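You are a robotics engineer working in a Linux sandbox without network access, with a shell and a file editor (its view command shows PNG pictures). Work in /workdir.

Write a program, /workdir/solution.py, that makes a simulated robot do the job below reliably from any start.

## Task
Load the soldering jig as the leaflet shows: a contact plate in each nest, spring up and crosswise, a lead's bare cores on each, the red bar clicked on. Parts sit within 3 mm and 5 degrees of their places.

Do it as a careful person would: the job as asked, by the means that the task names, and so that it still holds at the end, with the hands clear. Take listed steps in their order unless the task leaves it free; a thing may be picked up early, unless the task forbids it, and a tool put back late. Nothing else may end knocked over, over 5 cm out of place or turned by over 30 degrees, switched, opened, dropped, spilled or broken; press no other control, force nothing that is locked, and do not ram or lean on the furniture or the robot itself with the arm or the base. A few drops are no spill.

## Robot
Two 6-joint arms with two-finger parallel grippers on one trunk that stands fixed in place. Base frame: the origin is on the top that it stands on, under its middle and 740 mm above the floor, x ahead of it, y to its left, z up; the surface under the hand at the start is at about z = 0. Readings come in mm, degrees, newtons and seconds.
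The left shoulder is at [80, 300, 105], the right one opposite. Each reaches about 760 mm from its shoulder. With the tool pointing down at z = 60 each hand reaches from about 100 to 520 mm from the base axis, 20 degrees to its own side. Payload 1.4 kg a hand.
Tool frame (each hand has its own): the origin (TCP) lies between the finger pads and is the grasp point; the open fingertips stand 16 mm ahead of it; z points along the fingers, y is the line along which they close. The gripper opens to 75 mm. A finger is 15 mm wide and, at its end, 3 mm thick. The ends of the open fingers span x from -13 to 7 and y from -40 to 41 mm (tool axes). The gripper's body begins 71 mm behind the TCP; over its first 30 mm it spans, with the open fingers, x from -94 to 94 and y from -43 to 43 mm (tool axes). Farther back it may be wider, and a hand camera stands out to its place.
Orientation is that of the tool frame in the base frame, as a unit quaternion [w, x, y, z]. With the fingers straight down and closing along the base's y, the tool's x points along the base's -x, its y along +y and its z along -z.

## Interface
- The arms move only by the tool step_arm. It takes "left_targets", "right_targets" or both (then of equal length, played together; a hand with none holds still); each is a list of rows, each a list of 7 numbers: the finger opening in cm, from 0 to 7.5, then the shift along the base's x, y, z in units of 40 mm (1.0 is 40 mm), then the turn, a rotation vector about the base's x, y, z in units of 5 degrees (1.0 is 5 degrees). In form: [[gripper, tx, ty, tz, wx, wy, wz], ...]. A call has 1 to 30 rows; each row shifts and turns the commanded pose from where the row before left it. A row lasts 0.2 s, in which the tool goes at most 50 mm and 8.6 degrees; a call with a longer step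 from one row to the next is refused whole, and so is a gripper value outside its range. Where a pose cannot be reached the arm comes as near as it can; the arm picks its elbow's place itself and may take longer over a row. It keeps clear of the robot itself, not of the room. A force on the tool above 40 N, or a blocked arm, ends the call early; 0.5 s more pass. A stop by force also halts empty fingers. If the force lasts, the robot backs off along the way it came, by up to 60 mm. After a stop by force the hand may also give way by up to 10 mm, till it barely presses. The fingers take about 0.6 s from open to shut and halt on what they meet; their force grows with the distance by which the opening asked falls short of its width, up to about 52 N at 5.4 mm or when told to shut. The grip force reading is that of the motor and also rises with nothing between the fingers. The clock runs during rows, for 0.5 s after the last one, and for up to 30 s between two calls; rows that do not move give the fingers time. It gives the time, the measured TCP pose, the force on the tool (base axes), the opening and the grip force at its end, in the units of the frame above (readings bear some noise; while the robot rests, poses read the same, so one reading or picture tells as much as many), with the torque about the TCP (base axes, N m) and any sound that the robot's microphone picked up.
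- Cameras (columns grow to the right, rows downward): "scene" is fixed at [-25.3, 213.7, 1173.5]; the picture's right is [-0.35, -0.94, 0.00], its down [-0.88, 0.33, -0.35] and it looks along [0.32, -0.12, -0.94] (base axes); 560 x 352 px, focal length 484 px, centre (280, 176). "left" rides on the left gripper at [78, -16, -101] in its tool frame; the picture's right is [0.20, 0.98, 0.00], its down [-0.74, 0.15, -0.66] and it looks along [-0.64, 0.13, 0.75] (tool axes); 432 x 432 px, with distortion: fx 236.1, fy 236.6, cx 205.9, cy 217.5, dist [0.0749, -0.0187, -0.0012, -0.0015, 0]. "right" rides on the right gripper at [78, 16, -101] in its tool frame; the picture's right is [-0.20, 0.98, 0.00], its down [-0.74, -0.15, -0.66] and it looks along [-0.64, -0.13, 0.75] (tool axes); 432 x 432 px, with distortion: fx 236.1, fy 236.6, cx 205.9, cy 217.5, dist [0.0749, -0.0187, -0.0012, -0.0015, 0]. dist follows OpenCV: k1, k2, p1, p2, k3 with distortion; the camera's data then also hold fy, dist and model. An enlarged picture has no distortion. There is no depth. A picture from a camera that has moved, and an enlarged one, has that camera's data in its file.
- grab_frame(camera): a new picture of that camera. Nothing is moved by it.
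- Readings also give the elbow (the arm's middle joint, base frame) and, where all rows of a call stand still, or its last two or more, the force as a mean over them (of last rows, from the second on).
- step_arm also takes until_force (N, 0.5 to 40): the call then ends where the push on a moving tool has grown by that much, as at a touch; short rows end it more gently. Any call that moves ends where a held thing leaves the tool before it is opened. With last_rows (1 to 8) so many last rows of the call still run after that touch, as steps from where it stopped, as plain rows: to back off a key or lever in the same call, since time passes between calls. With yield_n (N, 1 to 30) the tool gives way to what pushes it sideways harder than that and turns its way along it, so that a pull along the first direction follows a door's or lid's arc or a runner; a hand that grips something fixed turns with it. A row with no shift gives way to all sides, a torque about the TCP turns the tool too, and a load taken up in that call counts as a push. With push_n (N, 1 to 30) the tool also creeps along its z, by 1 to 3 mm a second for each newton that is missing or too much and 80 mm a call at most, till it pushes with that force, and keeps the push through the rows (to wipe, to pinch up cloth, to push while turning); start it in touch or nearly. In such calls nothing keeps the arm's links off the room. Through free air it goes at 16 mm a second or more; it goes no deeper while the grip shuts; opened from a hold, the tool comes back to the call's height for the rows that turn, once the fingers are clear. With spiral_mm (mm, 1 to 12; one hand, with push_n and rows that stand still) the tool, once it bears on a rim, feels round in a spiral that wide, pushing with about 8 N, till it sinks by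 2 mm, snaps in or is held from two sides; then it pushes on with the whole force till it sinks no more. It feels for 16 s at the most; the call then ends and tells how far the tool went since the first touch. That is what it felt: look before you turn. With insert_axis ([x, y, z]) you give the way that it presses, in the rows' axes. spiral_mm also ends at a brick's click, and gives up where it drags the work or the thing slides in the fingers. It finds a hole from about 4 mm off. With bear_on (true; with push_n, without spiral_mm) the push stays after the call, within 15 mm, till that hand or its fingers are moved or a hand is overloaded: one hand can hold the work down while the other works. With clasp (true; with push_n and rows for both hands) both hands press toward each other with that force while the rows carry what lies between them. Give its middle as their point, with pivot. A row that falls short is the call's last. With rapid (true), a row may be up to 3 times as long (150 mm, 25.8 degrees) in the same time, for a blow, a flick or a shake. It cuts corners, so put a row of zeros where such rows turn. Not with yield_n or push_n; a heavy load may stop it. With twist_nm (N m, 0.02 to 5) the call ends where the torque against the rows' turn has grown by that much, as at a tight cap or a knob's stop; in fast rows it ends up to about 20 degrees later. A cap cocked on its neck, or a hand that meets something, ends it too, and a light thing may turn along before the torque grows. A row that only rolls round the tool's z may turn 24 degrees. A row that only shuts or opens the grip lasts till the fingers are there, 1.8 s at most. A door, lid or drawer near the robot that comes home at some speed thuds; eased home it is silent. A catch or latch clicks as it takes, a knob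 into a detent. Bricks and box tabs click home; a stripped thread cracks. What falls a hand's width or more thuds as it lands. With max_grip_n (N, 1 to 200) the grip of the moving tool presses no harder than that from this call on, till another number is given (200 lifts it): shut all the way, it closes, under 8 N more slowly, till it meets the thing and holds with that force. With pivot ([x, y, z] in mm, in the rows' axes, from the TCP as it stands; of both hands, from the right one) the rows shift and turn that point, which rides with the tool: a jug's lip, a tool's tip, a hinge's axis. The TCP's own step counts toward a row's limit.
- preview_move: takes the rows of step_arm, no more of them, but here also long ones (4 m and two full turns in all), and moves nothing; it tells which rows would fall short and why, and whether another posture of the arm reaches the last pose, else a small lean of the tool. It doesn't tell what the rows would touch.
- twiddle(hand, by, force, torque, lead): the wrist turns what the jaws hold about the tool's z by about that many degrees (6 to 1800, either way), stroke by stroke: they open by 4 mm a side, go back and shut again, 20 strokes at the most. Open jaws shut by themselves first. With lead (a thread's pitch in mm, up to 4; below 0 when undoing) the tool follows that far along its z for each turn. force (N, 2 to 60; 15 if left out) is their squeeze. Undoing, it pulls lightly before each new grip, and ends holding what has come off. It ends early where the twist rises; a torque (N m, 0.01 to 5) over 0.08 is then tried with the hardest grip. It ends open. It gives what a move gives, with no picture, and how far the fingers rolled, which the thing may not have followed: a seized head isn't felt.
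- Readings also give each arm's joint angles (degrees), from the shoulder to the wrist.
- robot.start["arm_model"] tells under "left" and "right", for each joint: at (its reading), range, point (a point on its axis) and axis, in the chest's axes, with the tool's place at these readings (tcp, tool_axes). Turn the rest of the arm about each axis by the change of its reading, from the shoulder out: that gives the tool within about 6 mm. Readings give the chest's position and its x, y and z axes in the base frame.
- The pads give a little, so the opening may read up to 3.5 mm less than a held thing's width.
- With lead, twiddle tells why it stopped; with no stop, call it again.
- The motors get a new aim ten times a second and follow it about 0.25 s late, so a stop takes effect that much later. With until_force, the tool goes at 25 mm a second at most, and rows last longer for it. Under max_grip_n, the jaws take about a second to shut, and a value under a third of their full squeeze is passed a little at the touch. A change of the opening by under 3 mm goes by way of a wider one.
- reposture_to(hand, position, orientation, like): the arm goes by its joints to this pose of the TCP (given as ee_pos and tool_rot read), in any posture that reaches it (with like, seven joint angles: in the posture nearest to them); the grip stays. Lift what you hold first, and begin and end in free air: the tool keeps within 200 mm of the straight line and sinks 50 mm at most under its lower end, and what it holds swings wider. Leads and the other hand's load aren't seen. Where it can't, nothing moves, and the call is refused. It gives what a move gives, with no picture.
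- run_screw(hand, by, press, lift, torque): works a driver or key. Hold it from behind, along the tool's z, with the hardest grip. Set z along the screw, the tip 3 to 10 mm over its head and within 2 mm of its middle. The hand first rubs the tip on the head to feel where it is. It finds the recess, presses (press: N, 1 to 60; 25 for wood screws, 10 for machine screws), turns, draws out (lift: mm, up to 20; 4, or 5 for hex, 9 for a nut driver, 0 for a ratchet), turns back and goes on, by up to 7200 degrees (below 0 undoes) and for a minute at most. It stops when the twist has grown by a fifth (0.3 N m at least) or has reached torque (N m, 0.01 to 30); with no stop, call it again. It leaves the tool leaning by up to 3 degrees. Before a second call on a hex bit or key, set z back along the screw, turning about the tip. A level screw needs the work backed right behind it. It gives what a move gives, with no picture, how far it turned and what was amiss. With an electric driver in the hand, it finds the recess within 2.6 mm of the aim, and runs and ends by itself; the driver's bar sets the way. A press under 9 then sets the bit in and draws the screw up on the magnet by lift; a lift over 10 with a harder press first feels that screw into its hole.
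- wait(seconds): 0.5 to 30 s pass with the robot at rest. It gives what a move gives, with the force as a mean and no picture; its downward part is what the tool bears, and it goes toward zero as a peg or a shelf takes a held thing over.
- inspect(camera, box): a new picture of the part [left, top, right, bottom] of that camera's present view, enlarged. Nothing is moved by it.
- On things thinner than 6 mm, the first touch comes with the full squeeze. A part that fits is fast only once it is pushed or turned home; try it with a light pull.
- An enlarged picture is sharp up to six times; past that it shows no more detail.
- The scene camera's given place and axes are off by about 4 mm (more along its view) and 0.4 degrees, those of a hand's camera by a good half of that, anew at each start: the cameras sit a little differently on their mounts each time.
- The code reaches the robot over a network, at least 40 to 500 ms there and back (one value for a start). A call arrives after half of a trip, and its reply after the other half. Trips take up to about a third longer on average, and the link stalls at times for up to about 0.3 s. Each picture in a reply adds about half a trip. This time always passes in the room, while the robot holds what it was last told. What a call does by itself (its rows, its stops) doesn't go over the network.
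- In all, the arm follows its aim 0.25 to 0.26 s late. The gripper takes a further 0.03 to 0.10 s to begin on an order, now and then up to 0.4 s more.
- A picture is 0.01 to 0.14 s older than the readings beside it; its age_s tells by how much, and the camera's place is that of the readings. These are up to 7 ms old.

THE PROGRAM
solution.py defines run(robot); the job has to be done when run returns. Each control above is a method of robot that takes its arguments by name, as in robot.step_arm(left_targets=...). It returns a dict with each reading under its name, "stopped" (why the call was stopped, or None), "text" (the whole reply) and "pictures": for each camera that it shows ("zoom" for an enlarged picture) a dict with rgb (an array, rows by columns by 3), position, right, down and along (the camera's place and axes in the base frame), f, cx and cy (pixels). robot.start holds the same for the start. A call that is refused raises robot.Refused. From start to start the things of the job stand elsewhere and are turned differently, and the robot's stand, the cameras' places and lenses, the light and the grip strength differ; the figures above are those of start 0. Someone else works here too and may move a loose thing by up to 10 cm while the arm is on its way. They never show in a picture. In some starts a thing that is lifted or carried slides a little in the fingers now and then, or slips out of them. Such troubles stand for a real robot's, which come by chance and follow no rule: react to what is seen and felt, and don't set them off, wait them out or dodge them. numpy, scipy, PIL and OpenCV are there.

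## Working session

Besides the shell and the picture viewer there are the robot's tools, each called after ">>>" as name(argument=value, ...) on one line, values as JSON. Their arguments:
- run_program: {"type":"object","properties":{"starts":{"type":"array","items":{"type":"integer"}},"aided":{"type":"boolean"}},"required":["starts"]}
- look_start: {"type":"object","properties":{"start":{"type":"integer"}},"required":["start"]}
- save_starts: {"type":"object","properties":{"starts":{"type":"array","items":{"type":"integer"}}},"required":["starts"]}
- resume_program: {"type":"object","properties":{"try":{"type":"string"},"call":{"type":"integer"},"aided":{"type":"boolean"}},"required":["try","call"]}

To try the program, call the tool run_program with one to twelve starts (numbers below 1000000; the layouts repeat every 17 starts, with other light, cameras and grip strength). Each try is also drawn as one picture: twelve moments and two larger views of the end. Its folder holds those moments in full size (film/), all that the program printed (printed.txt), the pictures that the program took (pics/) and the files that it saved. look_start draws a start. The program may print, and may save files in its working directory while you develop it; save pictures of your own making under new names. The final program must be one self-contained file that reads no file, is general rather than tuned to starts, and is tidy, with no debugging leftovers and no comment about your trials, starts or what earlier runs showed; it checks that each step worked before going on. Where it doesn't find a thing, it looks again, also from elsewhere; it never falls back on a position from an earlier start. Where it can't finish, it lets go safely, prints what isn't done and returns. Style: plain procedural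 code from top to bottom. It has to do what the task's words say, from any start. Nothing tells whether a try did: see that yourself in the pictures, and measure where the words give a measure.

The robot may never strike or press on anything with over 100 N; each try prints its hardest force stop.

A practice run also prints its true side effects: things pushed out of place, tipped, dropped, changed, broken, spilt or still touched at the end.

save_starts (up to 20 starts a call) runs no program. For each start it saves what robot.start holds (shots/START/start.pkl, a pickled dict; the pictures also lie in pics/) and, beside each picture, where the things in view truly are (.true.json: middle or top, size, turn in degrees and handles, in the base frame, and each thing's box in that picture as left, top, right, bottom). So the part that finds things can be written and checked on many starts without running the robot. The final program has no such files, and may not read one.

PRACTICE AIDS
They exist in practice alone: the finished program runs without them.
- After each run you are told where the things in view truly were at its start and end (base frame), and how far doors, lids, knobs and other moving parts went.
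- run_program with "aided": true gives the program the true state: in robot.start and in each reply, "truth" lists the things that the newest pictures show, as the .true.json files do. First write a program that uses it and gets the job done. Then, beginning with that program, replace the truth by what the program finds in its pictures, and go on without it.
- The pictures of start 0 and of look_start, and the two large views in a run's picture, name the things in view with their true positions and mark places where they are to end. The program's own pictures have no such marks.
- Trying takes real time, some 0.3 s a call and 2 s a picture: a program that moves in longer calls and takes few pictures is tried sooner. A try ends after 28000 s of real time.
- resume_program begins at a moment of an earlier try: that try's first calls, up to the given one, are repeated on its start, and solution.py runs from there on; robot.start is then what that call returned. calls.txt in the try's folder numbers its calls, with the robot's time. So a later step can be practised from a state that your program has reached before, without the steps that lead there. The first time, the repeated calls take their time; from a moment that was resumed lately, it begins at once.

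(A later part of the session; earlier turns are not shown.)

```bash
cd /workdir && ls src dev && wc -l src/*.py
```

```text
dev:
__pycache__
build.py
ed.py
final.py
geo.py
lg.py
mont.py
off.py
rec.py
see.py
sol.py
t_bar.py
t_cal.py
t_creep.py
t_exp.py
t_job.py
t_prev.py
t_roll.py
t_survey.py
xlib.py

src:
p1_base.py
p2_view.py
p3_fit.py
p4_shapes.py
p5_move.py
p6_find.py
p7_parts.py
p8_kinds.py
p9_handle.py
pa_main.py
  318 src/p1_base.py
   67 src/p2_view.py
  189 src/p3_fit.py
  119 src/p4_shapes.py
  174 src/p5_move.py
  223 src/p6_find.py
  152 src/p7_parts.py
  229 src/p8_kinds.py
  239 src/p9_handle.py
  115 src/pa_main.py
 1825 total
```

```bash
cd /workdir && cat src/p9_handle.py
```

```text
# ---------------------------------------------------------------------------------------------
# Looking at a part

def viewing_postures(job, arm, thing, way):
    """The handiest joint angles from which an arm takes a shot of a part, and their cost."""
    focus, points = carry(thing.pose, [way.focus])[0], carry(thing.pose, thing.kind.hull)
    points = points[np.linalg.norm(points - focus, axis=1) < 160 / way.zoom]
    middle = way.viewpoints.mean(0)
    hands = pose(focus + np.outer(way.viewpoints[:, 0] - middle[0], thing.pose[:3, 1]))
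    hands = hands[:, None] @ way.hands @ pose(-middle)
    q, usable = solve(arm, hands)
    hidden = (1 - in_sight(arm, hands, points) / len(points)
              + behind_comb(points, (hands @ arm.camera)[..., None, :3, 3]).mean(-1))
    cost = (30 * hidden + np.abs((q - arm.q) * (1, 1, 1, 1, 1, 0.4)).max(-1) / 40 + 10 / spare(arm, q).clip(1)
            + (55 - q[..., 2]).clip(0) / 8 + (180 - tilt_of(hands)) / 15
            + RANDOM.uniform(0, 1 + 2 * thing.failures, len(q[0])))
    cost = np.where(usable & (clearance(arm, q, obstacles(job)) > 20), cost, np.inf).max(0)
    return q[:, cost.argmin()], cost.min()


def photograph(job, thing, way, arms):
    """A shot of a part by the handiest of some arms; no pictures if they can't get there."""
    (postures, cost), arm = min(((viewing_postures(job, arm, thing, way), arm) for arm in arms),
                                key=lambda option: option[0][1])
    if np.isinf(cost):
        return []
    take_turn(job, arm)
    views, arm.opening = [], 12
    for q in postures:
        if not travel(job, arm, q):
            return []
        if thing.place is not None:
            align(arm)
        views.append(look(arm, carry(thing.pose, [way.focus])[0], way.zoom))
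    return views


def recognised(result, share=0.36):
    return result.edges >= 24 and result.share > share


def examine(job, thing, arms):
    """Find out exactly how a loose part lies. Returns whether it was recognised."""
    for _ in range(2):
        views = photograph(job, thing, thing.kind.search, arms)
        if views:
            result = thing.kind.locate(views, thing.pose)
            note("examine", thing, result, views)
            taken = [other for other in job.things if other.kind is thing.kind and other.place is not None
                     and np.linalg.norm(difference(result.pose, other.pose)[:3]) < 12]
            if recognised(result) and not taken:
                thing.pose, thing.seen_by = result.pose, views[0].arm
                return True
        thing.failures += 1
    return False


def sight_part(arm, kind, T, focus, spread):
    """Fit a part that is expected at T in an enlarged picture of the point focus. The search is
    widened beyond the spread till the part fits well."""
    view, best = look(arm, carry(T, [focus])[0], kind.zoom), None
    lever = np.eye(6)
    lever[:3, 3:] = -np.radians(np.cross(np.eye(3), T[:3, :3] @ focus)).T
    for looseness in (1, 2, 4):
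        result = fit([view], kind.shape, T, looseness ** 2 * lever @ spread @ lever.T, 0.25, 1 + looseness)
        if best is None or merit(result) > 1.2 * merit(best) + 0.1:
            best = result
        if recognised(best, 0.5):
            break
    note("sight", SimpleNamespace(kind=kind, pose=T), best, [view])
    return best


def seated(kind, T, target, leeway=1.0):
    change = difference(T, target) / leeway
    return np.all((change > kind.limits[0]) & (change < kind.limits[1]))


def confirm(job, thing, leeway=1.0):
    """Look closely at a placed part. One that is not seated counts as loose again."""
    kind, target, arm, share = thing.kind, thing.kind.places[thing.place], None, 0.3
    for _ in range(2):
        views = photograph(job, thing, kind.check, [thing.seen_by]) or photograph(job, thing, kind.check, job.arms)
        if views:
            start, spread = target, spread_of(1.5, 1.5)
            if kind is LEAD:
                spread = spread_of((2.5, 0.3, 1.5), (8, 0.5, 0.3))
                start = fit(views, kind.shape, target, spread, 0.25, 3).pose
                start = best_guess(views, kind.shape, rolled(start, np.arange(0, 360, 12)), spread, 0.25).pose
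            result = fit(views, kind.shape, start, spread, 0.25, 2)
            note("confirm", SimpleNamespace(kind=kind, pose=target), result, views)
            if recognised(result, share):
                thing.pose, arm, share = result.pose, views[0].arm, 0.9 * result.share
                if seated(kind, result.pose, target, leeway):
                    return True
        thing.failures += 1
    thing.place, thing.seen_by = None, arm
    return False


# ---------------------------------------------------------------------------------------------
# Handling a part

def check_grip(arm):
    """See how the held part sits in the fingers. Returns whether it is still there."""
    tool = tool_pose(arm)
    result = sight_part(arm, arm.held.kind, tool @ arm.grip, arm.grasp.focus,
                        spread_of((1.8, 0.4, 0.9), (0.4, 2, 0.5), tool))
    if recognised(result, 0.3):
        arm.grip = inverse(tool) @ result.pose
    return arm.width > arm.grasp.widths[0] or recognised(result, 0.5)


def pick_up(job, arm, thing, way):
    """Take a part up with a grasp. Returns whether the hand then holds it."""
    arm.opening = way.opening
    if not travel(job, arm, solve(arm, backed_off(thing.pose @ way.hand, HOVER))[0]):
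        return False
    spread = spread_of((2.5, 2.5, 1), thing.kind.sway, thing.pose)
    result = sight_part(arm, thing.kind, thing.pose, way.focus, spread)
    if not recognised(result, 0.34):
        return False
    thing.pose = result.pose
    hand = thing.pose @ way.hand
    for _ in range(3):
        glide(arm, hand, step=7)
        miss = (inverse(tool_pose(arm)) @ hand)[:3, 3]
        note("at grasp", miss, arm.force)
        if np.all(np.abs(miss) < (2, 1.2, 2)):
            break
    if np.abs(miss).max() > 4.5 + thing.failures:
        glide(arm, backed_off(tool_pose(arm), HOVER), settle=False)
        return False
    set_fingers(arm, 0)
    miss = (inverse(tool_pose(arm)) @ hand)[:3, 3]
    arm.held, arm.grasp, arm.grip = thing, way, pose(miss * (1, 0, 1)) @ inverse(way.hand)
    note("shut", arm.width)
    if arm.width > way.widths[1]:
        return False
    lifted = raised(tool_pose(arm), HOVER)
    if thing.kind is LEAD and widened(job.boards, 10)[map_cells(carry(thing.pose, [(-8, 0, 0)]))].any():
        # Spades that lie between the rack's teeth can jam there. Rocking the lead frees them.
        note("rock")
        for height, roll in ((5, 22), (11, -22)):
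            glide(arm, raised(rolled(thing.pose, roll), height) @ inverse(arm.grip), settle=False)
    glide(arm, lifted, settle=False)
    note("lifted", arm.width, arm.force)
    return check_grip(arm)


def held_pose(arm):
    return tool_pose(arm) @ arm.grip


def lower_in(arm, target):
    """Steer the held part into its place on the jig by eye."""
    kind = arm.held.kind
    entry, *way_in = pose(kind.way_in) @ target
    for _ in range(3):
        for _ in range(4):
            if not glide(arm, entry @ inverse(arm.grip)):
                return
            align(arm)
            note("hover", difference(held_pose(arm), entry))
            if np.linalg.norm((carry(held_pose(arm), kind.keys) - carry(entry, kind.keys))[:, :2], axis=1).max() < 1.3:
                break
        for _ in range(2):
            for point in way_in:
                glide(arm, point @ inverse(arm.grip), step=4)
                if is_clicked(arm.sounds):
                    return
            align(arm)
            if not check_grip(arm):
                return
            note("down", arm.force, difference(held_pose(arm), target))
            if seated(kind, held_pose(arm), target):
                return
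            if held_pose(arm)[2, 3] > target[2, 3] + 7:
                break
        entry, *way_in = pose(kind.way_in + RANDOM.uniform(-1.5, 1.5, 3) * (1, 1, 0)) @ target


def let_go(job, arm):
    """Lower the held part onto what lies under it, open the fingers and draw the hand back."""
    thing = arm.held
    gap = height_over(obstacles(job, thing).everything, carry(held_pose(arm), thing.kind.hull))
    if gap > 3 and arm.width > 0.6 * arm.grasp.widths[0]:
        glide(arm, raised(tool_pose(arm), 0.5 - gap), step=7)
    thing.pose, arm.held = held_pose(arm), None
    if gap > 3:
        thing.pose = raised(thing.pose, -height_over(job.fixed, carry(thing.pose, thing.kind.hull)))
    set_fingers(arm, max(arm.grasp.opening, arm.width + 6))
    glide(arm, backed_off(tool_pose(arm), HOVER), settle=False)


def put_down(job, arm, target, exact):
    """Carry the held part to a target and leave it there. Returns whether it is seen lying there."""
    thing = arm.held
    arrived = travel(job, arm, solve(arm, raised(target, HOVER + 6) @ inverse(arm.grip))[0])
    if arrived and exact:
        align(arm)
    if arrived and check_grip(arm):
        if exact:
            lower_in(arm, target)
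        else:
            glide(arm, raised(target, 0.5) @ inverse(arm.grip), step=7)
    let_go(job, arm)
    if exact:
        align(arm)
    spread = spread_of((1.5, 1.5, 1), thing.kind.sway, thing.pose)
    result = sight_part(arm, thing.kind, thing.pose, arm.grasp.focus, spread)
    if recognised(result, 0.33):
        thing.pose = result.pose
    note("left", difference(thing.pose, target))
    return recognised(result, 0.33)


def is_clicked(sounds):
    """Whether the bar has been heard to snap on, and not to pop off since."""
    return sounds[-1:] == ["snap"]


def press_bar(job, arm):
    """Press on the bar's handle with shut fingers till it clicks."""
    top = (POST_X, 0, POST_TOP + HANDLE[1, 2])
    hands = np.array([grasp(top, yaw, pitch, 0, None, None).hand
                      for pitch in (0, 10, 20, 30) for yaw in range(0, 360, 30)])
    hand = hands[np.argmin(effort_of(arm, hands, 0, obstacles(job)) + (180 - tilt_of(hands)) / 10)]
    arm.opening = 0
    if travel(job, arm, solve(arm, raised(hand, HOVER))[0]):
        align(arm)
        glide(arm, raised(hand, 6))
        for depth in range(0, 24, 3):
            if is_clicked(job.sounds) or not glide(arm, raised(hand, -depth), settle=False):
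                break
            note("press", depth, tool_pose(arm)[:3, 3], arm.force)
        glide(arm, raised(hand, HOVER), settle=False)
```

```bash
cd /workdir && cat src/pa_main.py
```

```text
# ---------------------------------------------------------------------------------------------
# The job

def parts_of(job, kind, placed):
    return [thing for thing in job.things if thing.kind is kind and (thing.place is not None) == placed]


def empty_places(job, kind):
    taken = [thing.place for thing in parts_of(job, kind, True)]
    return [place for place in range(len(kind.places)) if place not in taken]


def bring(job, thing, direct):
    """Move a part, in several moves if need be, to an empty place; if not direct, only out of the
    way. Returns whether that worked."""
    kind, empty = thing.kind, empty_places(job, thing.kind)
    for _ in range(8):
        checkpoint(job)
        move = plan_move(job, thing, kind.places[empty], direct)
        if move is None:
            return False
        note("plan", thing.kind.name, move.arm.side, move.goal, move.effort, move.target[:3, 3], "tilt %.0f" % tilt_of(move.target), difference(move.grasp.hand, pose(turn=(0, 180, 0))), move.grasp.opening)
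        arm, exact = move.arm, move.goal is not None
        if thing.seen_by is not arm and not examine(job, thing, [arm]):
            return False
        take_turn(job, arm)
        job.sounds.clear()
        seen = pick_up(job, arm, thing, move.grasp) and put_down(job, arm, move.target, exact)
        if arm.held:
            let_go(job, arm)
        if exact and (job.sounds or seen and np.linalg.norm(thing.pose[:3, 3] - move.target[:3, 3]) < 6):
            thing.place = empty[move.goal]
            if kind is BAR or confirm(job, thing):
                return True
            seen = thing.seen_by is not None
        elif seen and not direct:
            return True
        thing.failures += exact or not seen
        if not seen and not examine(job, thing, [arm]):
            return False
    return False


def in_the_way(job, kind):
    """The parts that lie where one of some kind is still to go: those of other kinds, if any."""
    wanted = KDTree(carry(kind.places[empty_places(job, kind)], kind.points).reshape(-1, 3)[:, :2])
    later = KINDS[KINDS.index(kind) + 1:]
    things = [thing for thing in job.things if (thing.place is None or thing.kind in later)
              and wanted.query(carry(thing.pose, thing.kind.points)[:, :2])[0].min() < 6]
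    return [thing for thing in things if thing.kind is not kind] or things


def load(job, kind):
    """Bring all parts of one kind to their places. Returns whether that worked."""
    surveys, lost = 0, False
    for _ in range(50):
        placed, loose = parts_of(job, kind, True), parts_of(job, kind, False)
        if len(placed) == kind.count:
            return True
        if not loose or lost and len(placed + loose) < kind.count:
            if surveys == 5:
                return False
            spot_parts(job, survey(job, RANDOM.uniform(-1, 1)))
            surveys, lost = surveys + 1, False
            continue
        blocking = in_the_way(job, kind)
        thing = max(blocking or loose, key=lambda thing: thing.score + (bool(blocking) and not thing.seen_by))
        thing.place = None
        if not (bring(job, thing, thing.kind is kind and len(blocking) < 2) if thing.seen_by
                else examine(job, thing, job.arms)):
            job.things, lost = [other for other in job.things if other is not thing], True
    return False


def load_jig(job):
    """Load the jig, going back wherever a step has not held. Returns what is not done, or None."""
    for _ in range(5):
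        for kind in (PLATE, LEAD):
            if not load(job, kind):
                return f"not every {kind.name} is in its place, and the bar is not on"
        note("LOADED")
        checkpoint(job)
        if not all([confirm(job, thing, 1.4) for thing in parts_of(job, PLATE, True) + parts_of(job, LEAD, True)]):
            continue
        if not load(job, BAR):
            return "the bar is not on"
        bar = parts_of(job, BAR, True)[0]
        if not is_clicked(job.sounds):
            press_bar(job, bar.seen_by)
        take_readings(bar.seen_by, bar.seen_by.robot.wait(seconds=2))
        note("CLICKED", job.sounds)
        if is_clicked(job.sounds):
            return None
        # A lead whose grommet rides on the rail lifts the bar. It is the one farthest back.
        bar.place = min(parts_of(job, LEAD, True), key=lambda lead: lead.pose[0, 3]).place = None
    return "the bar has not clicked on"


def run(robot):
    job = new_job(robot)
    try:
        if not set_up(job):
            print("Not done: the jig was not found, so nothing is loaded.")
            return
        spot_parts(job, survey(job) + job.views)
        undone = load_jig(job)
    except robot.Refused as refusal:
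        undone = f"the jig is not fully loaded, as a move was refused ({refusal})"
    for arm in job.arms:
        if arm.held:
            let_go(job, arm)
        park(job, arm)
    print(f"Not done: {undone}." if undone else "The jig is loaded and the bar has clicked on.")
```

```bash
cd /workdir && cat src/p1_base.py src/p2_view.py
```

```text
"""Load the soldering jig: five contact plates, five leads, then the red clamp bar.

Lengths are in mm, angles in degrees, poses are 4 x 4 matrices. All places are given in the
jig's frame: the origin on the table under its middle, x toward the nests, z up. The hand
cameras measure everything against the jig, which also corrects the arms' own readings.
"""
import itertools
import re
from types import SimpleNamespace

import cv2
import numpy as np
from scipy import fft
from scipy.linalg import block_diag
from scipy.ndimage import gaussian_filter1d
from scipy.spatial import KDTree
from scipy.spatial.transform import Rotation

# The jig.
BASE_HALF, BASE_TOP = (142.5, 155.0), 12.0
LANES = (-100.0, -50.0, 0.0, 50.0, 100.0)
NEST_X, NEST_RADIUS, NEST_TOP, NEST_FLOOR = 118.3, 17.3, 26.1, 22.0
COMB_X, COMB_TOP = (42.7, -83.8), 36.3
RAIL_X, RAIL_TOP = -100.8, 25.3
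POST_X, POST_Y, POST_TOP, PIN_TOP = 21.8, 134.1, 31.7, 50.0

# The hand. A finger's sections are: z, its two ends in x, its thickness (tool frame).
TIP_Z, WIDE_OPEN = 16.0, 75.0
FINGER = np.array([(16, -4.8, 5.9, 2.6), (0, -18.5, 7.7, 4), (-15, -28, 8.8, 6),
                   (-36, -42, 10.3, 13.2), (-62, -60, 12, 24)])
WRIST = (-44, 0, -166)
TUCKED = np.array([0.0, -3, 105, 70, 90, 0])                 # joints with the hand drawn in
FRICTION = np.array([0.32, 0.84, 0.54, 0.30, 0.31, 0.30])   # how far each joint trails its aim
PICTURE = 432
HOVER = 28.0                                                # the hand's height for a last look

# The part of the table that is mapped, and the size of a map's cell.
MAP_RANGE, CELL = ((-440, 400), (-760, 760)), 2.0
TABLE_EDGE, BOARD_TOP = -700.0, 18.0

RANDOM = np.random.default_rng(0)


def altered(record, **changes):
    """A copy of a record with some of its fields changed."""
    return SimpleNamespace(**{**vars(record), **changes})


# ---------------------------------------------------------------------------------------------
# Geometry

def pose(shift=(0, 0, 0), turn=(0, 0, 0)):
    """Pose, or array of poses, from a shift and a rotation vector."""
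    shift, turn = np.broadcast_arrays(np.asarray(shift, float), np.asarray(turn, float))
    result = np.zeros(shift.shape[:-1] + (4, 4))
    rotation = Rotation.from_rotvec(np.radians(turn).reshape(-1, 3)).as_matrix()
    result[..., :3, :3] = rotation.reshape(shift.shape[:-1] + (3, 3))
    result[..., :3, 3] = shift
    result[..., 3, 3] = 1
    return result


def frame(axes, origin):
    """Pose from its three axes and its origin."""
    result = pose(origin)
    result[:3, :3] = Rotation.from_matrix(np.transpose(axes)).as_matrix()
    return result


def inverse(T):
    return np.linalg.inv(T)


def carry(T, points):
    """Points of a pose's own frame in the outer frame."""
    return np.asarray(points, float) @ np.swapaxes(T[..., :3, :3], -1, -2) + T[..., None, :3, 3]


def difference(T, start):
    """Shift and rotation vector, in outer axes, that lead from start to T."""
    rotation = T[..., :3, :3] @ np.swapaxes(start[..., :3, :3], -1, -2)
    turn = Rotation.from_matrix(rotation.reshape(-1, 3, 3)).as_rotvec(degrees=True)
    shift = T[..., :3, 3] - start[..., :3, 3]
    return np.concatenate([shift, turn.reshape(shift.shape)], -1)


def nudged(T, change):
    """The pose shifted, and turned about its own origin, in outer axes."""
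    change = np.asarray(change, float)
    result = pose(turn=change[..., 3:]) @ T
    result[..., :3, 3] = T[..., :3, 3] + change[..., :3]
    return result


def point_of(T, point):
    return carry(T, [point])[0]


def raised(T, height):
    return pose((0, 0, height)) @ T


def unit(vector):
    return vector / np.linalg.norm(vector, axis=-1, keepdims=True)


def level_distance(points, others):
    return np.linalg.norm((points - others)[..., :2], axis=-1)


def bearing_of(vector):
    return np.degrees(np.arctan2(vector[..., 1], vector[..., 0]))


def yaw_of(T):
    return bearing_of(T[..., :3, 0])


def tilt_of(T):
    return np.degrees(np.arccos(np.clip(T[..., 2, 2], -1, 1)))


def roll_of(T):
    return np.degrees(np.arctan2(T[..., 2, 1], T[..., 2, 2]))


def rolled(T, angle):
    """The pose turned about its own x axis."""
    return T @ pose(turn=np.multiply.outer(angle, (1, 0, 0)))


def wrapped(angle):
    return (angle + 180) % 360 - 180


def hand_pose(point, yaw=0.0, pitch=0.0):
    """Tool pose, fingers down. Its camera looks along yaw; pitch leans the fingers that way."""
    return pose(point, (0, 0, yaw)) @ pose(turn=(0, 180 - pitch, 0))


# ---------------------------------------------------------------------------------------------
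# The arms

# What makes the true pose differ from the readings, and how large each part may be:
# the arm's place beside the jig, joint offsets, the hand's seat, sag, and play in the joints.
ERROR_SIZE = np.array([14, 10, 4, 0.3, 0.6, 2.5] + [0.01, 0.7, 1.0, 2.5, 1.5, 3.5]
                      + [1.5, 1.5, 1.5, 0.25, 0.25, 0.5] + [0.01, 0.3, 0.4, 0.5, 0.5, 0.01]
                      + [0.04, 0.03, 0.03, 0.03, 0.04, 0.04])
ERROR_MEAN = np.array([0, 0, 0, 0, -0.4] + [0.0] * 19 + [0.07, 0, 0, 0.02, 0.03, 0.02])


def new_arm(robot, side, sounds):
    """Everything known about one arm: its chain of joints, its state and its corrections.

    q are its joint angles and slack the side of their play that they rest on. errors are learnt
    once and for all, fix holds only where the hand stands. grip is the pose of the held part
    in the tool frame.
    """
    start = robot.start
    model = start["arm_model"][side]
    joints = [i for i, axis in enumerate(model["axis"]) if any(axis)]
    chest = frame(start["chest axes"], start["chest position"])
    axes = unit(np.array(model["axis"])[joints]) @ chest[:3, :3].T
    points = carry(chest, np.array(model["point"])[joints])
    screws = np.zeros((6, 4, 4))
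    screws[:, :3, :3] = np.cross(np.eye(3), axes[:, None])
    screws[:, :3, 3] = np.cross(points, axes)
    zero = np.array(model["at"])[joints]
    arm = SimpleNamespace(
        robot=robot, side=side, outward=1 if side == "left" else -1, joints=joints, axes=axes,
        points=points, screws=screws, zero=zero, limits=np.array(model["range"])[joints].T,
        tool=chest @ frame(model["tool_axes"], model["tcp"]), base=pose((-350, 0, 0)),
        fix=np.eye(4), errors=ERROR_MEAN.copy(), doubt=np.eye(len(ERROR_SIZE)), sightings=[],
        q=zero, slack=np.zeros(6), trim=np.zeros(6), settlings=0,
        opening=WIDE_OPEN, held=None, grasp=None, grip=None, sounds=sounds)
    take_readings(arm, start)
    arm.aim, arm.aim_q = arm.read, arm.q
    lens = start["pictures"][side]
    arm.lens, arm.mount = lens, inverse(arm.read) @ camera_pose(lens)
    arm.camera = arm.mount
    return arm


def camera_pose(picture):
    return frame([picture["right"], picture["down"], picture["along"]], picture["position"])


def chain(arm, q):
    """Tool pose in the robot's frame as the motors see it, with the joints' axes and places."""
    angles = np.radians(q - arm.zero)[..., None, None]
    T = np.broadcast_to(np.eye(4), np.shape(q)[:-1] + (4, 4))
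    axes, points = [], []
    for j, screw in enumerate(arm.screws):
        axes.append(T[..., :3, :3] @ arm.axes[j])
        points.append(T[..., :3, :3] @ arm.points[j] + T[..., :3, 3])
        angle = angles[..., j, :, :]
        T = T @ (np.eye(4) + np.sin(angle) * screw + (1 - np.cos(angle)) * (screw @ screw))
    return T @ arm.tool, np.stack(axes, -2), np.stack(points, -2)


def true_chain(arm, q, slack=0.0, errors=None):
    """Like chain, but where the tool truly is, in the jig's frame."""
    errors = arm.errors if errors is None else errors
    place, offset, seat, sag, play = np.split(errors, 5, -1)
    T, axes, points = chain(arm, q)
    hand = T[..., :3, 3] - 44 * T[..., :3, 0] - 100 * T[..., :3, 2]
    load = np.zeros(np.shape(q))
    for mass, beyond in ((points[..., 2, :], 2), (points[..., 3, :], 3), (hand, 5)):
        lever = np.cross(mass[..., None, :] - points, (0, 0, -1))
        load[..., :beyond] += (lever * axes).sum(-1)[..., :beyond] / 300
    T, axes, points = chain(arm, q + offset + sag * load + play * slack)
    base = arm.fix @ arm.base @ pose(place[..., :3], place[..., 3:])
    return (base @ T @ pose(seat[..., :3], seat[..., 3:]),
            axes @ np.swapaxes(base[..., :3, :3], -1, -2), carry(base, points))


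def tool_pose(arm):
    return true_chain(arm, arm.q, arm.slack)[0]


def solve(arm, target, q=None, model=true_chain, rounds=9):
    """Joint angles for tool poses, and whether each pose is in reach with room to spare."""
    if q is None:
        local = inverse(arm.base) @ target
        bearing = bearing_of(carry(local, [WRIST])[..., 0, :] - arm.points[0])
        roll = wrapped(bearing_of(local[..., :3, 1]) - 90 - bearing)
        q = np.tile([0.0, 20, 85, 65, 90, 0], target.shape[:-2] + (1,))
        q[..., 0], q[..., 5] = bearing * np.sign(arm.axes[0, 2]), roll * np.sign(arm.axes[5, 2])
    for _ in range(rounds):
        T, axes, points = model(arm, q)
        miss = difference(target, T)
        levers = T[..., None, :3, 3] - points
        motion = np.concatenate([np.radians(np.cross(axes, levers)), axes], -1)
        normal = motion @ np.swapaxes(motion, -1, -2) + 1e-4 * np.eye(6)
        step = np.linalg.solve(normal, motion @ miss[..., None])[..., 0]
        q = q + step / np.maximum(1, np.abs(step).max(-1, keepdims=True) / 25)
    return q, (np.abs(miss).max(-1) < 0.5) & (spare(arm, q) > 2.5)


def spare(arm, q):
    """How far the joints are from the nearest end of their ranges."""
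    return np.minimum(q - arm.limits[0], arm.limits[1] - q).min(-1)


def take_readings(arm, reply):
    w, x, y, z = reply[arm.side + "_tool_rot"]
    arm.read = pose(reply[arm.side + "_ee_pos"],
                    Rotation.from_quat([x, y, z, w]).as_rotvec(degrees=True))
    coarse = np.array(reply[arm.side + "_joint angles"])[arm.joints]
    q = solve(arm, arm.read, coarse, chain, 2)[0]
    arm.slack = np.clip(arm.slack - (q - arm.q) / 0.2, -1, 1)
    arm.q, arm.width = q, reply[arm.side + "_width"]
    arm.force = np.array(reply[arm.side + "_force"])
    listen(arm, reply)


def listen(arm, reply):
    """Keep track of the sounds that the bar makes: it snaps on, or pops off."""
    arm.sounds += re.findall("snap|pop", str(reply.get("heard")))


def send(arm, path, opening=None):
    """Command a list of joint vectors, each a row or more. Returns whether all of it ran."""
    arm.opening = arm.opening if opening is None else opening
    aims, last = [], arm.aim_q
    for q in path:
        between = chain(arm, np.linspace(last, q, 9))[0]
        steps = difference(between[1:], between[:-1])
        size = np.maximum(np.linalg.norm(steps[:, :3], axis=1) / 42,
                          np.linalg.norm(steps[:, 3:], axis=1) / 7.6).max() * 8
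        aims += list(np.linspace(last, q, int(size) + 2)[1:])
        last = q
    for first in range(0, len(aims), 30):
        poses = np.concatenate([[arm.aim], chain(arm, np.array(aims[first:first + 30]))[0]])
        steps = difference(poses[1:], poses[:-1]) / (40, 40, 40, 5, 5, 5)
        rows = [[float(arm.opening) / 10] + step.tolist() for step in steps]
        reply = arm.robot.step_arm(**{arm.side + "_targets": rows})
        take_readings(arm, reply)
        if reply["stopped"] or any("out of reach" in key for key in reply):
            arm.aim, arm.aim_q, arm.trim = arm.read, arm.q, np.zeros(6)
            return False
        arm.aim, arm.aim_q = poses[-1], aims[first:first + 30][-1]
    return True


def tremor(q):
    """A dying tremor about q. It shakes the joints free of their friction, so they settle on q."""
    swing = FRICTION * (1, 1, -1, 1, 1, 1) * RANDOM.choice((-1, 1))
    return [q + swing * (-1) ** k * size for k, size in enumerate(np.linspace(1.6, 0.6, 8))] + [q]


def leading(arm, path):
    """Aims that run ahead of a path of joint vectors by what the joints trail."""
    steps = np.diff([arm.q] + list(path), axis=0)
    return list(path + FRICTION * np.tanh(steps / 0.15) + arm.trim)


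def glide(arm, target, step=15.0, settle=True):
    """Move the tool along a straight line. Returns whether it got there."""
    here = tool_pose(arm)
    change = difference(target, here)
    count = int(max(np.linalg.norm(change[:3]) / step, np.linalg.norm(change[3:]) / 6)) + 1
    line = nudged(here, np.linspace(0, 1, count + 1)[1:, None] * change)
    path = solve(arm, line, np.tile(arm.q, (count, 1)))[0]
    if spare(arm, path).min() < 0.5:
        return False
    aims = leading(arm, path) + (tremor(path[-1] + arm.trim) if settle else [])
    done = send(arm, aims)
    if done and settle:
        arm.trim = np.clip(arm.trim + (path[-1] - arm.q) / min(1.5 + arm.settlings, 4), -1.5, 1.5)
        arm.settlings += 1
    return done


def set_fingers(arm, opening):
    """Open or shut the fingers where the hand stands."""
    rows = 2 + int(abs(opening - arm.width) / 25)
    send(arm, [arm.aim_q] * rows, min(opening, WIDE_OPEN))


# ---------------------------------------------------------------------------------------------
# Pictures

def finger_corners(width, grow=0.0):
    """Corners of both fingers' sections in the tool frame: finger, section, corner, xyz."""
    return np.array([[[(x, side * (width / 2 + y), z + grow) for x in (back - grow, front + grow)
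                       for y in (-grow, thick + grow)] for z, back, front, thick in FINGER]
                     for side in (-1, 1)])


def to_pixels(view, points):
    """Pixel coordinates of points given in the camera's frame."""
    depth = np.maximum(points[..., 2:], 5)
    return points[..., :2] / depth * view.f + view.centre


def project(view, points):
    return to_pixels(view, carry(inverse(view.pose), points))


def look(arm, point=None, zoom=1.0):
    """Take a picture with the hand's camera, enlarged about a point if one is given."""
    half = PICTURE / 2 / zoom
    centre = np.full(2, PICTURE / 2)
    if point is not None:
        x, y, z = point_of(inverse(tool_pose(arm) @ arm.camera), point)
        ray = np.array([x, y]) / max(z, 5)
        ray *= 1 + arm.lens.get("dist", [0])[0] * min(ray @ ray, 1)
        centre = (ray * arm.lens["f"] + (arm.lens["cx"], arm.lens["cy"])).clip(half, PICTURE - half)
    box = [int(round(edge)) for edge in (*(centre - half), *(centre + half))]
    for _ in range(3):
        reply = arm.robot.inspect(camera=arm.side, box=box)
        listen(arm, reply)
        picture = reply["pictures"]["zoom"]
        if np.abs(difference(camera_pose(picture), arm.read @ arm.mount)).max() < 4:
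            break
        take_readings(arm, arm.robot.wait(seconds=0.5))
    view = SimpleNamespace(
        arm=arm, rgb=picture["rgb"], f=picture["f"], width=arm.width, slack=arm.slack,
        centre=np.array([picture["cx"], picture["cy"]]) - 0.5, maps={}, q=arm.q)
    place_view(view)
    return view


def place_view(view):
    """Set a view's camera pose from what is known of its arm, and mask out the hand."""
    arm = view.arm
    view.pose = true_chain(arm, view.q, view.slack)[0] @ arm.camera
    view.free = np.ones(view.rgb.shape[:2], np.uint8)
    pieces = [finger[k:k + 2].reshape(-1, 3) for finger in finger_corners(view.width, 1.0)
              for k in range(len(FINGER) - 1)]
    pieces.append(np.array(list(itertools.product((-90, 4), (-70, 70), (-63, -130)))))
    for piece in pieces:
        corners = to_pixels(view, carry(inverse(arm.camera), piece))
        cv2.fillConvexPoly(view.free, cv2.convexHull(np.rint(corners).astype(np.int32)), 0)


def sample(image, pixels, outside=0.0):
    """Image values at an array of pixel coordinates."""
    flat = np.clip(pixels, -99, 9999).reshape(-1, 2).astype(np.float32)
    padded = np.pad(flat, ((0, -len(flat) % 1024), (0, 0))).reshape(-1, 1024, 2)
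    values = cv2.remap(image.astype(np.float32, copy=False), padded, None, cv2.INTER_LINEAR,
                       borderMode=cv2.BORDER_CONSTANT, borderValue=outside)
    channels = image.shape[2:]
    return values.reshape(-1, *channels)[:len(flat)].reshape(pixels.shape[:-1] + channels)
```

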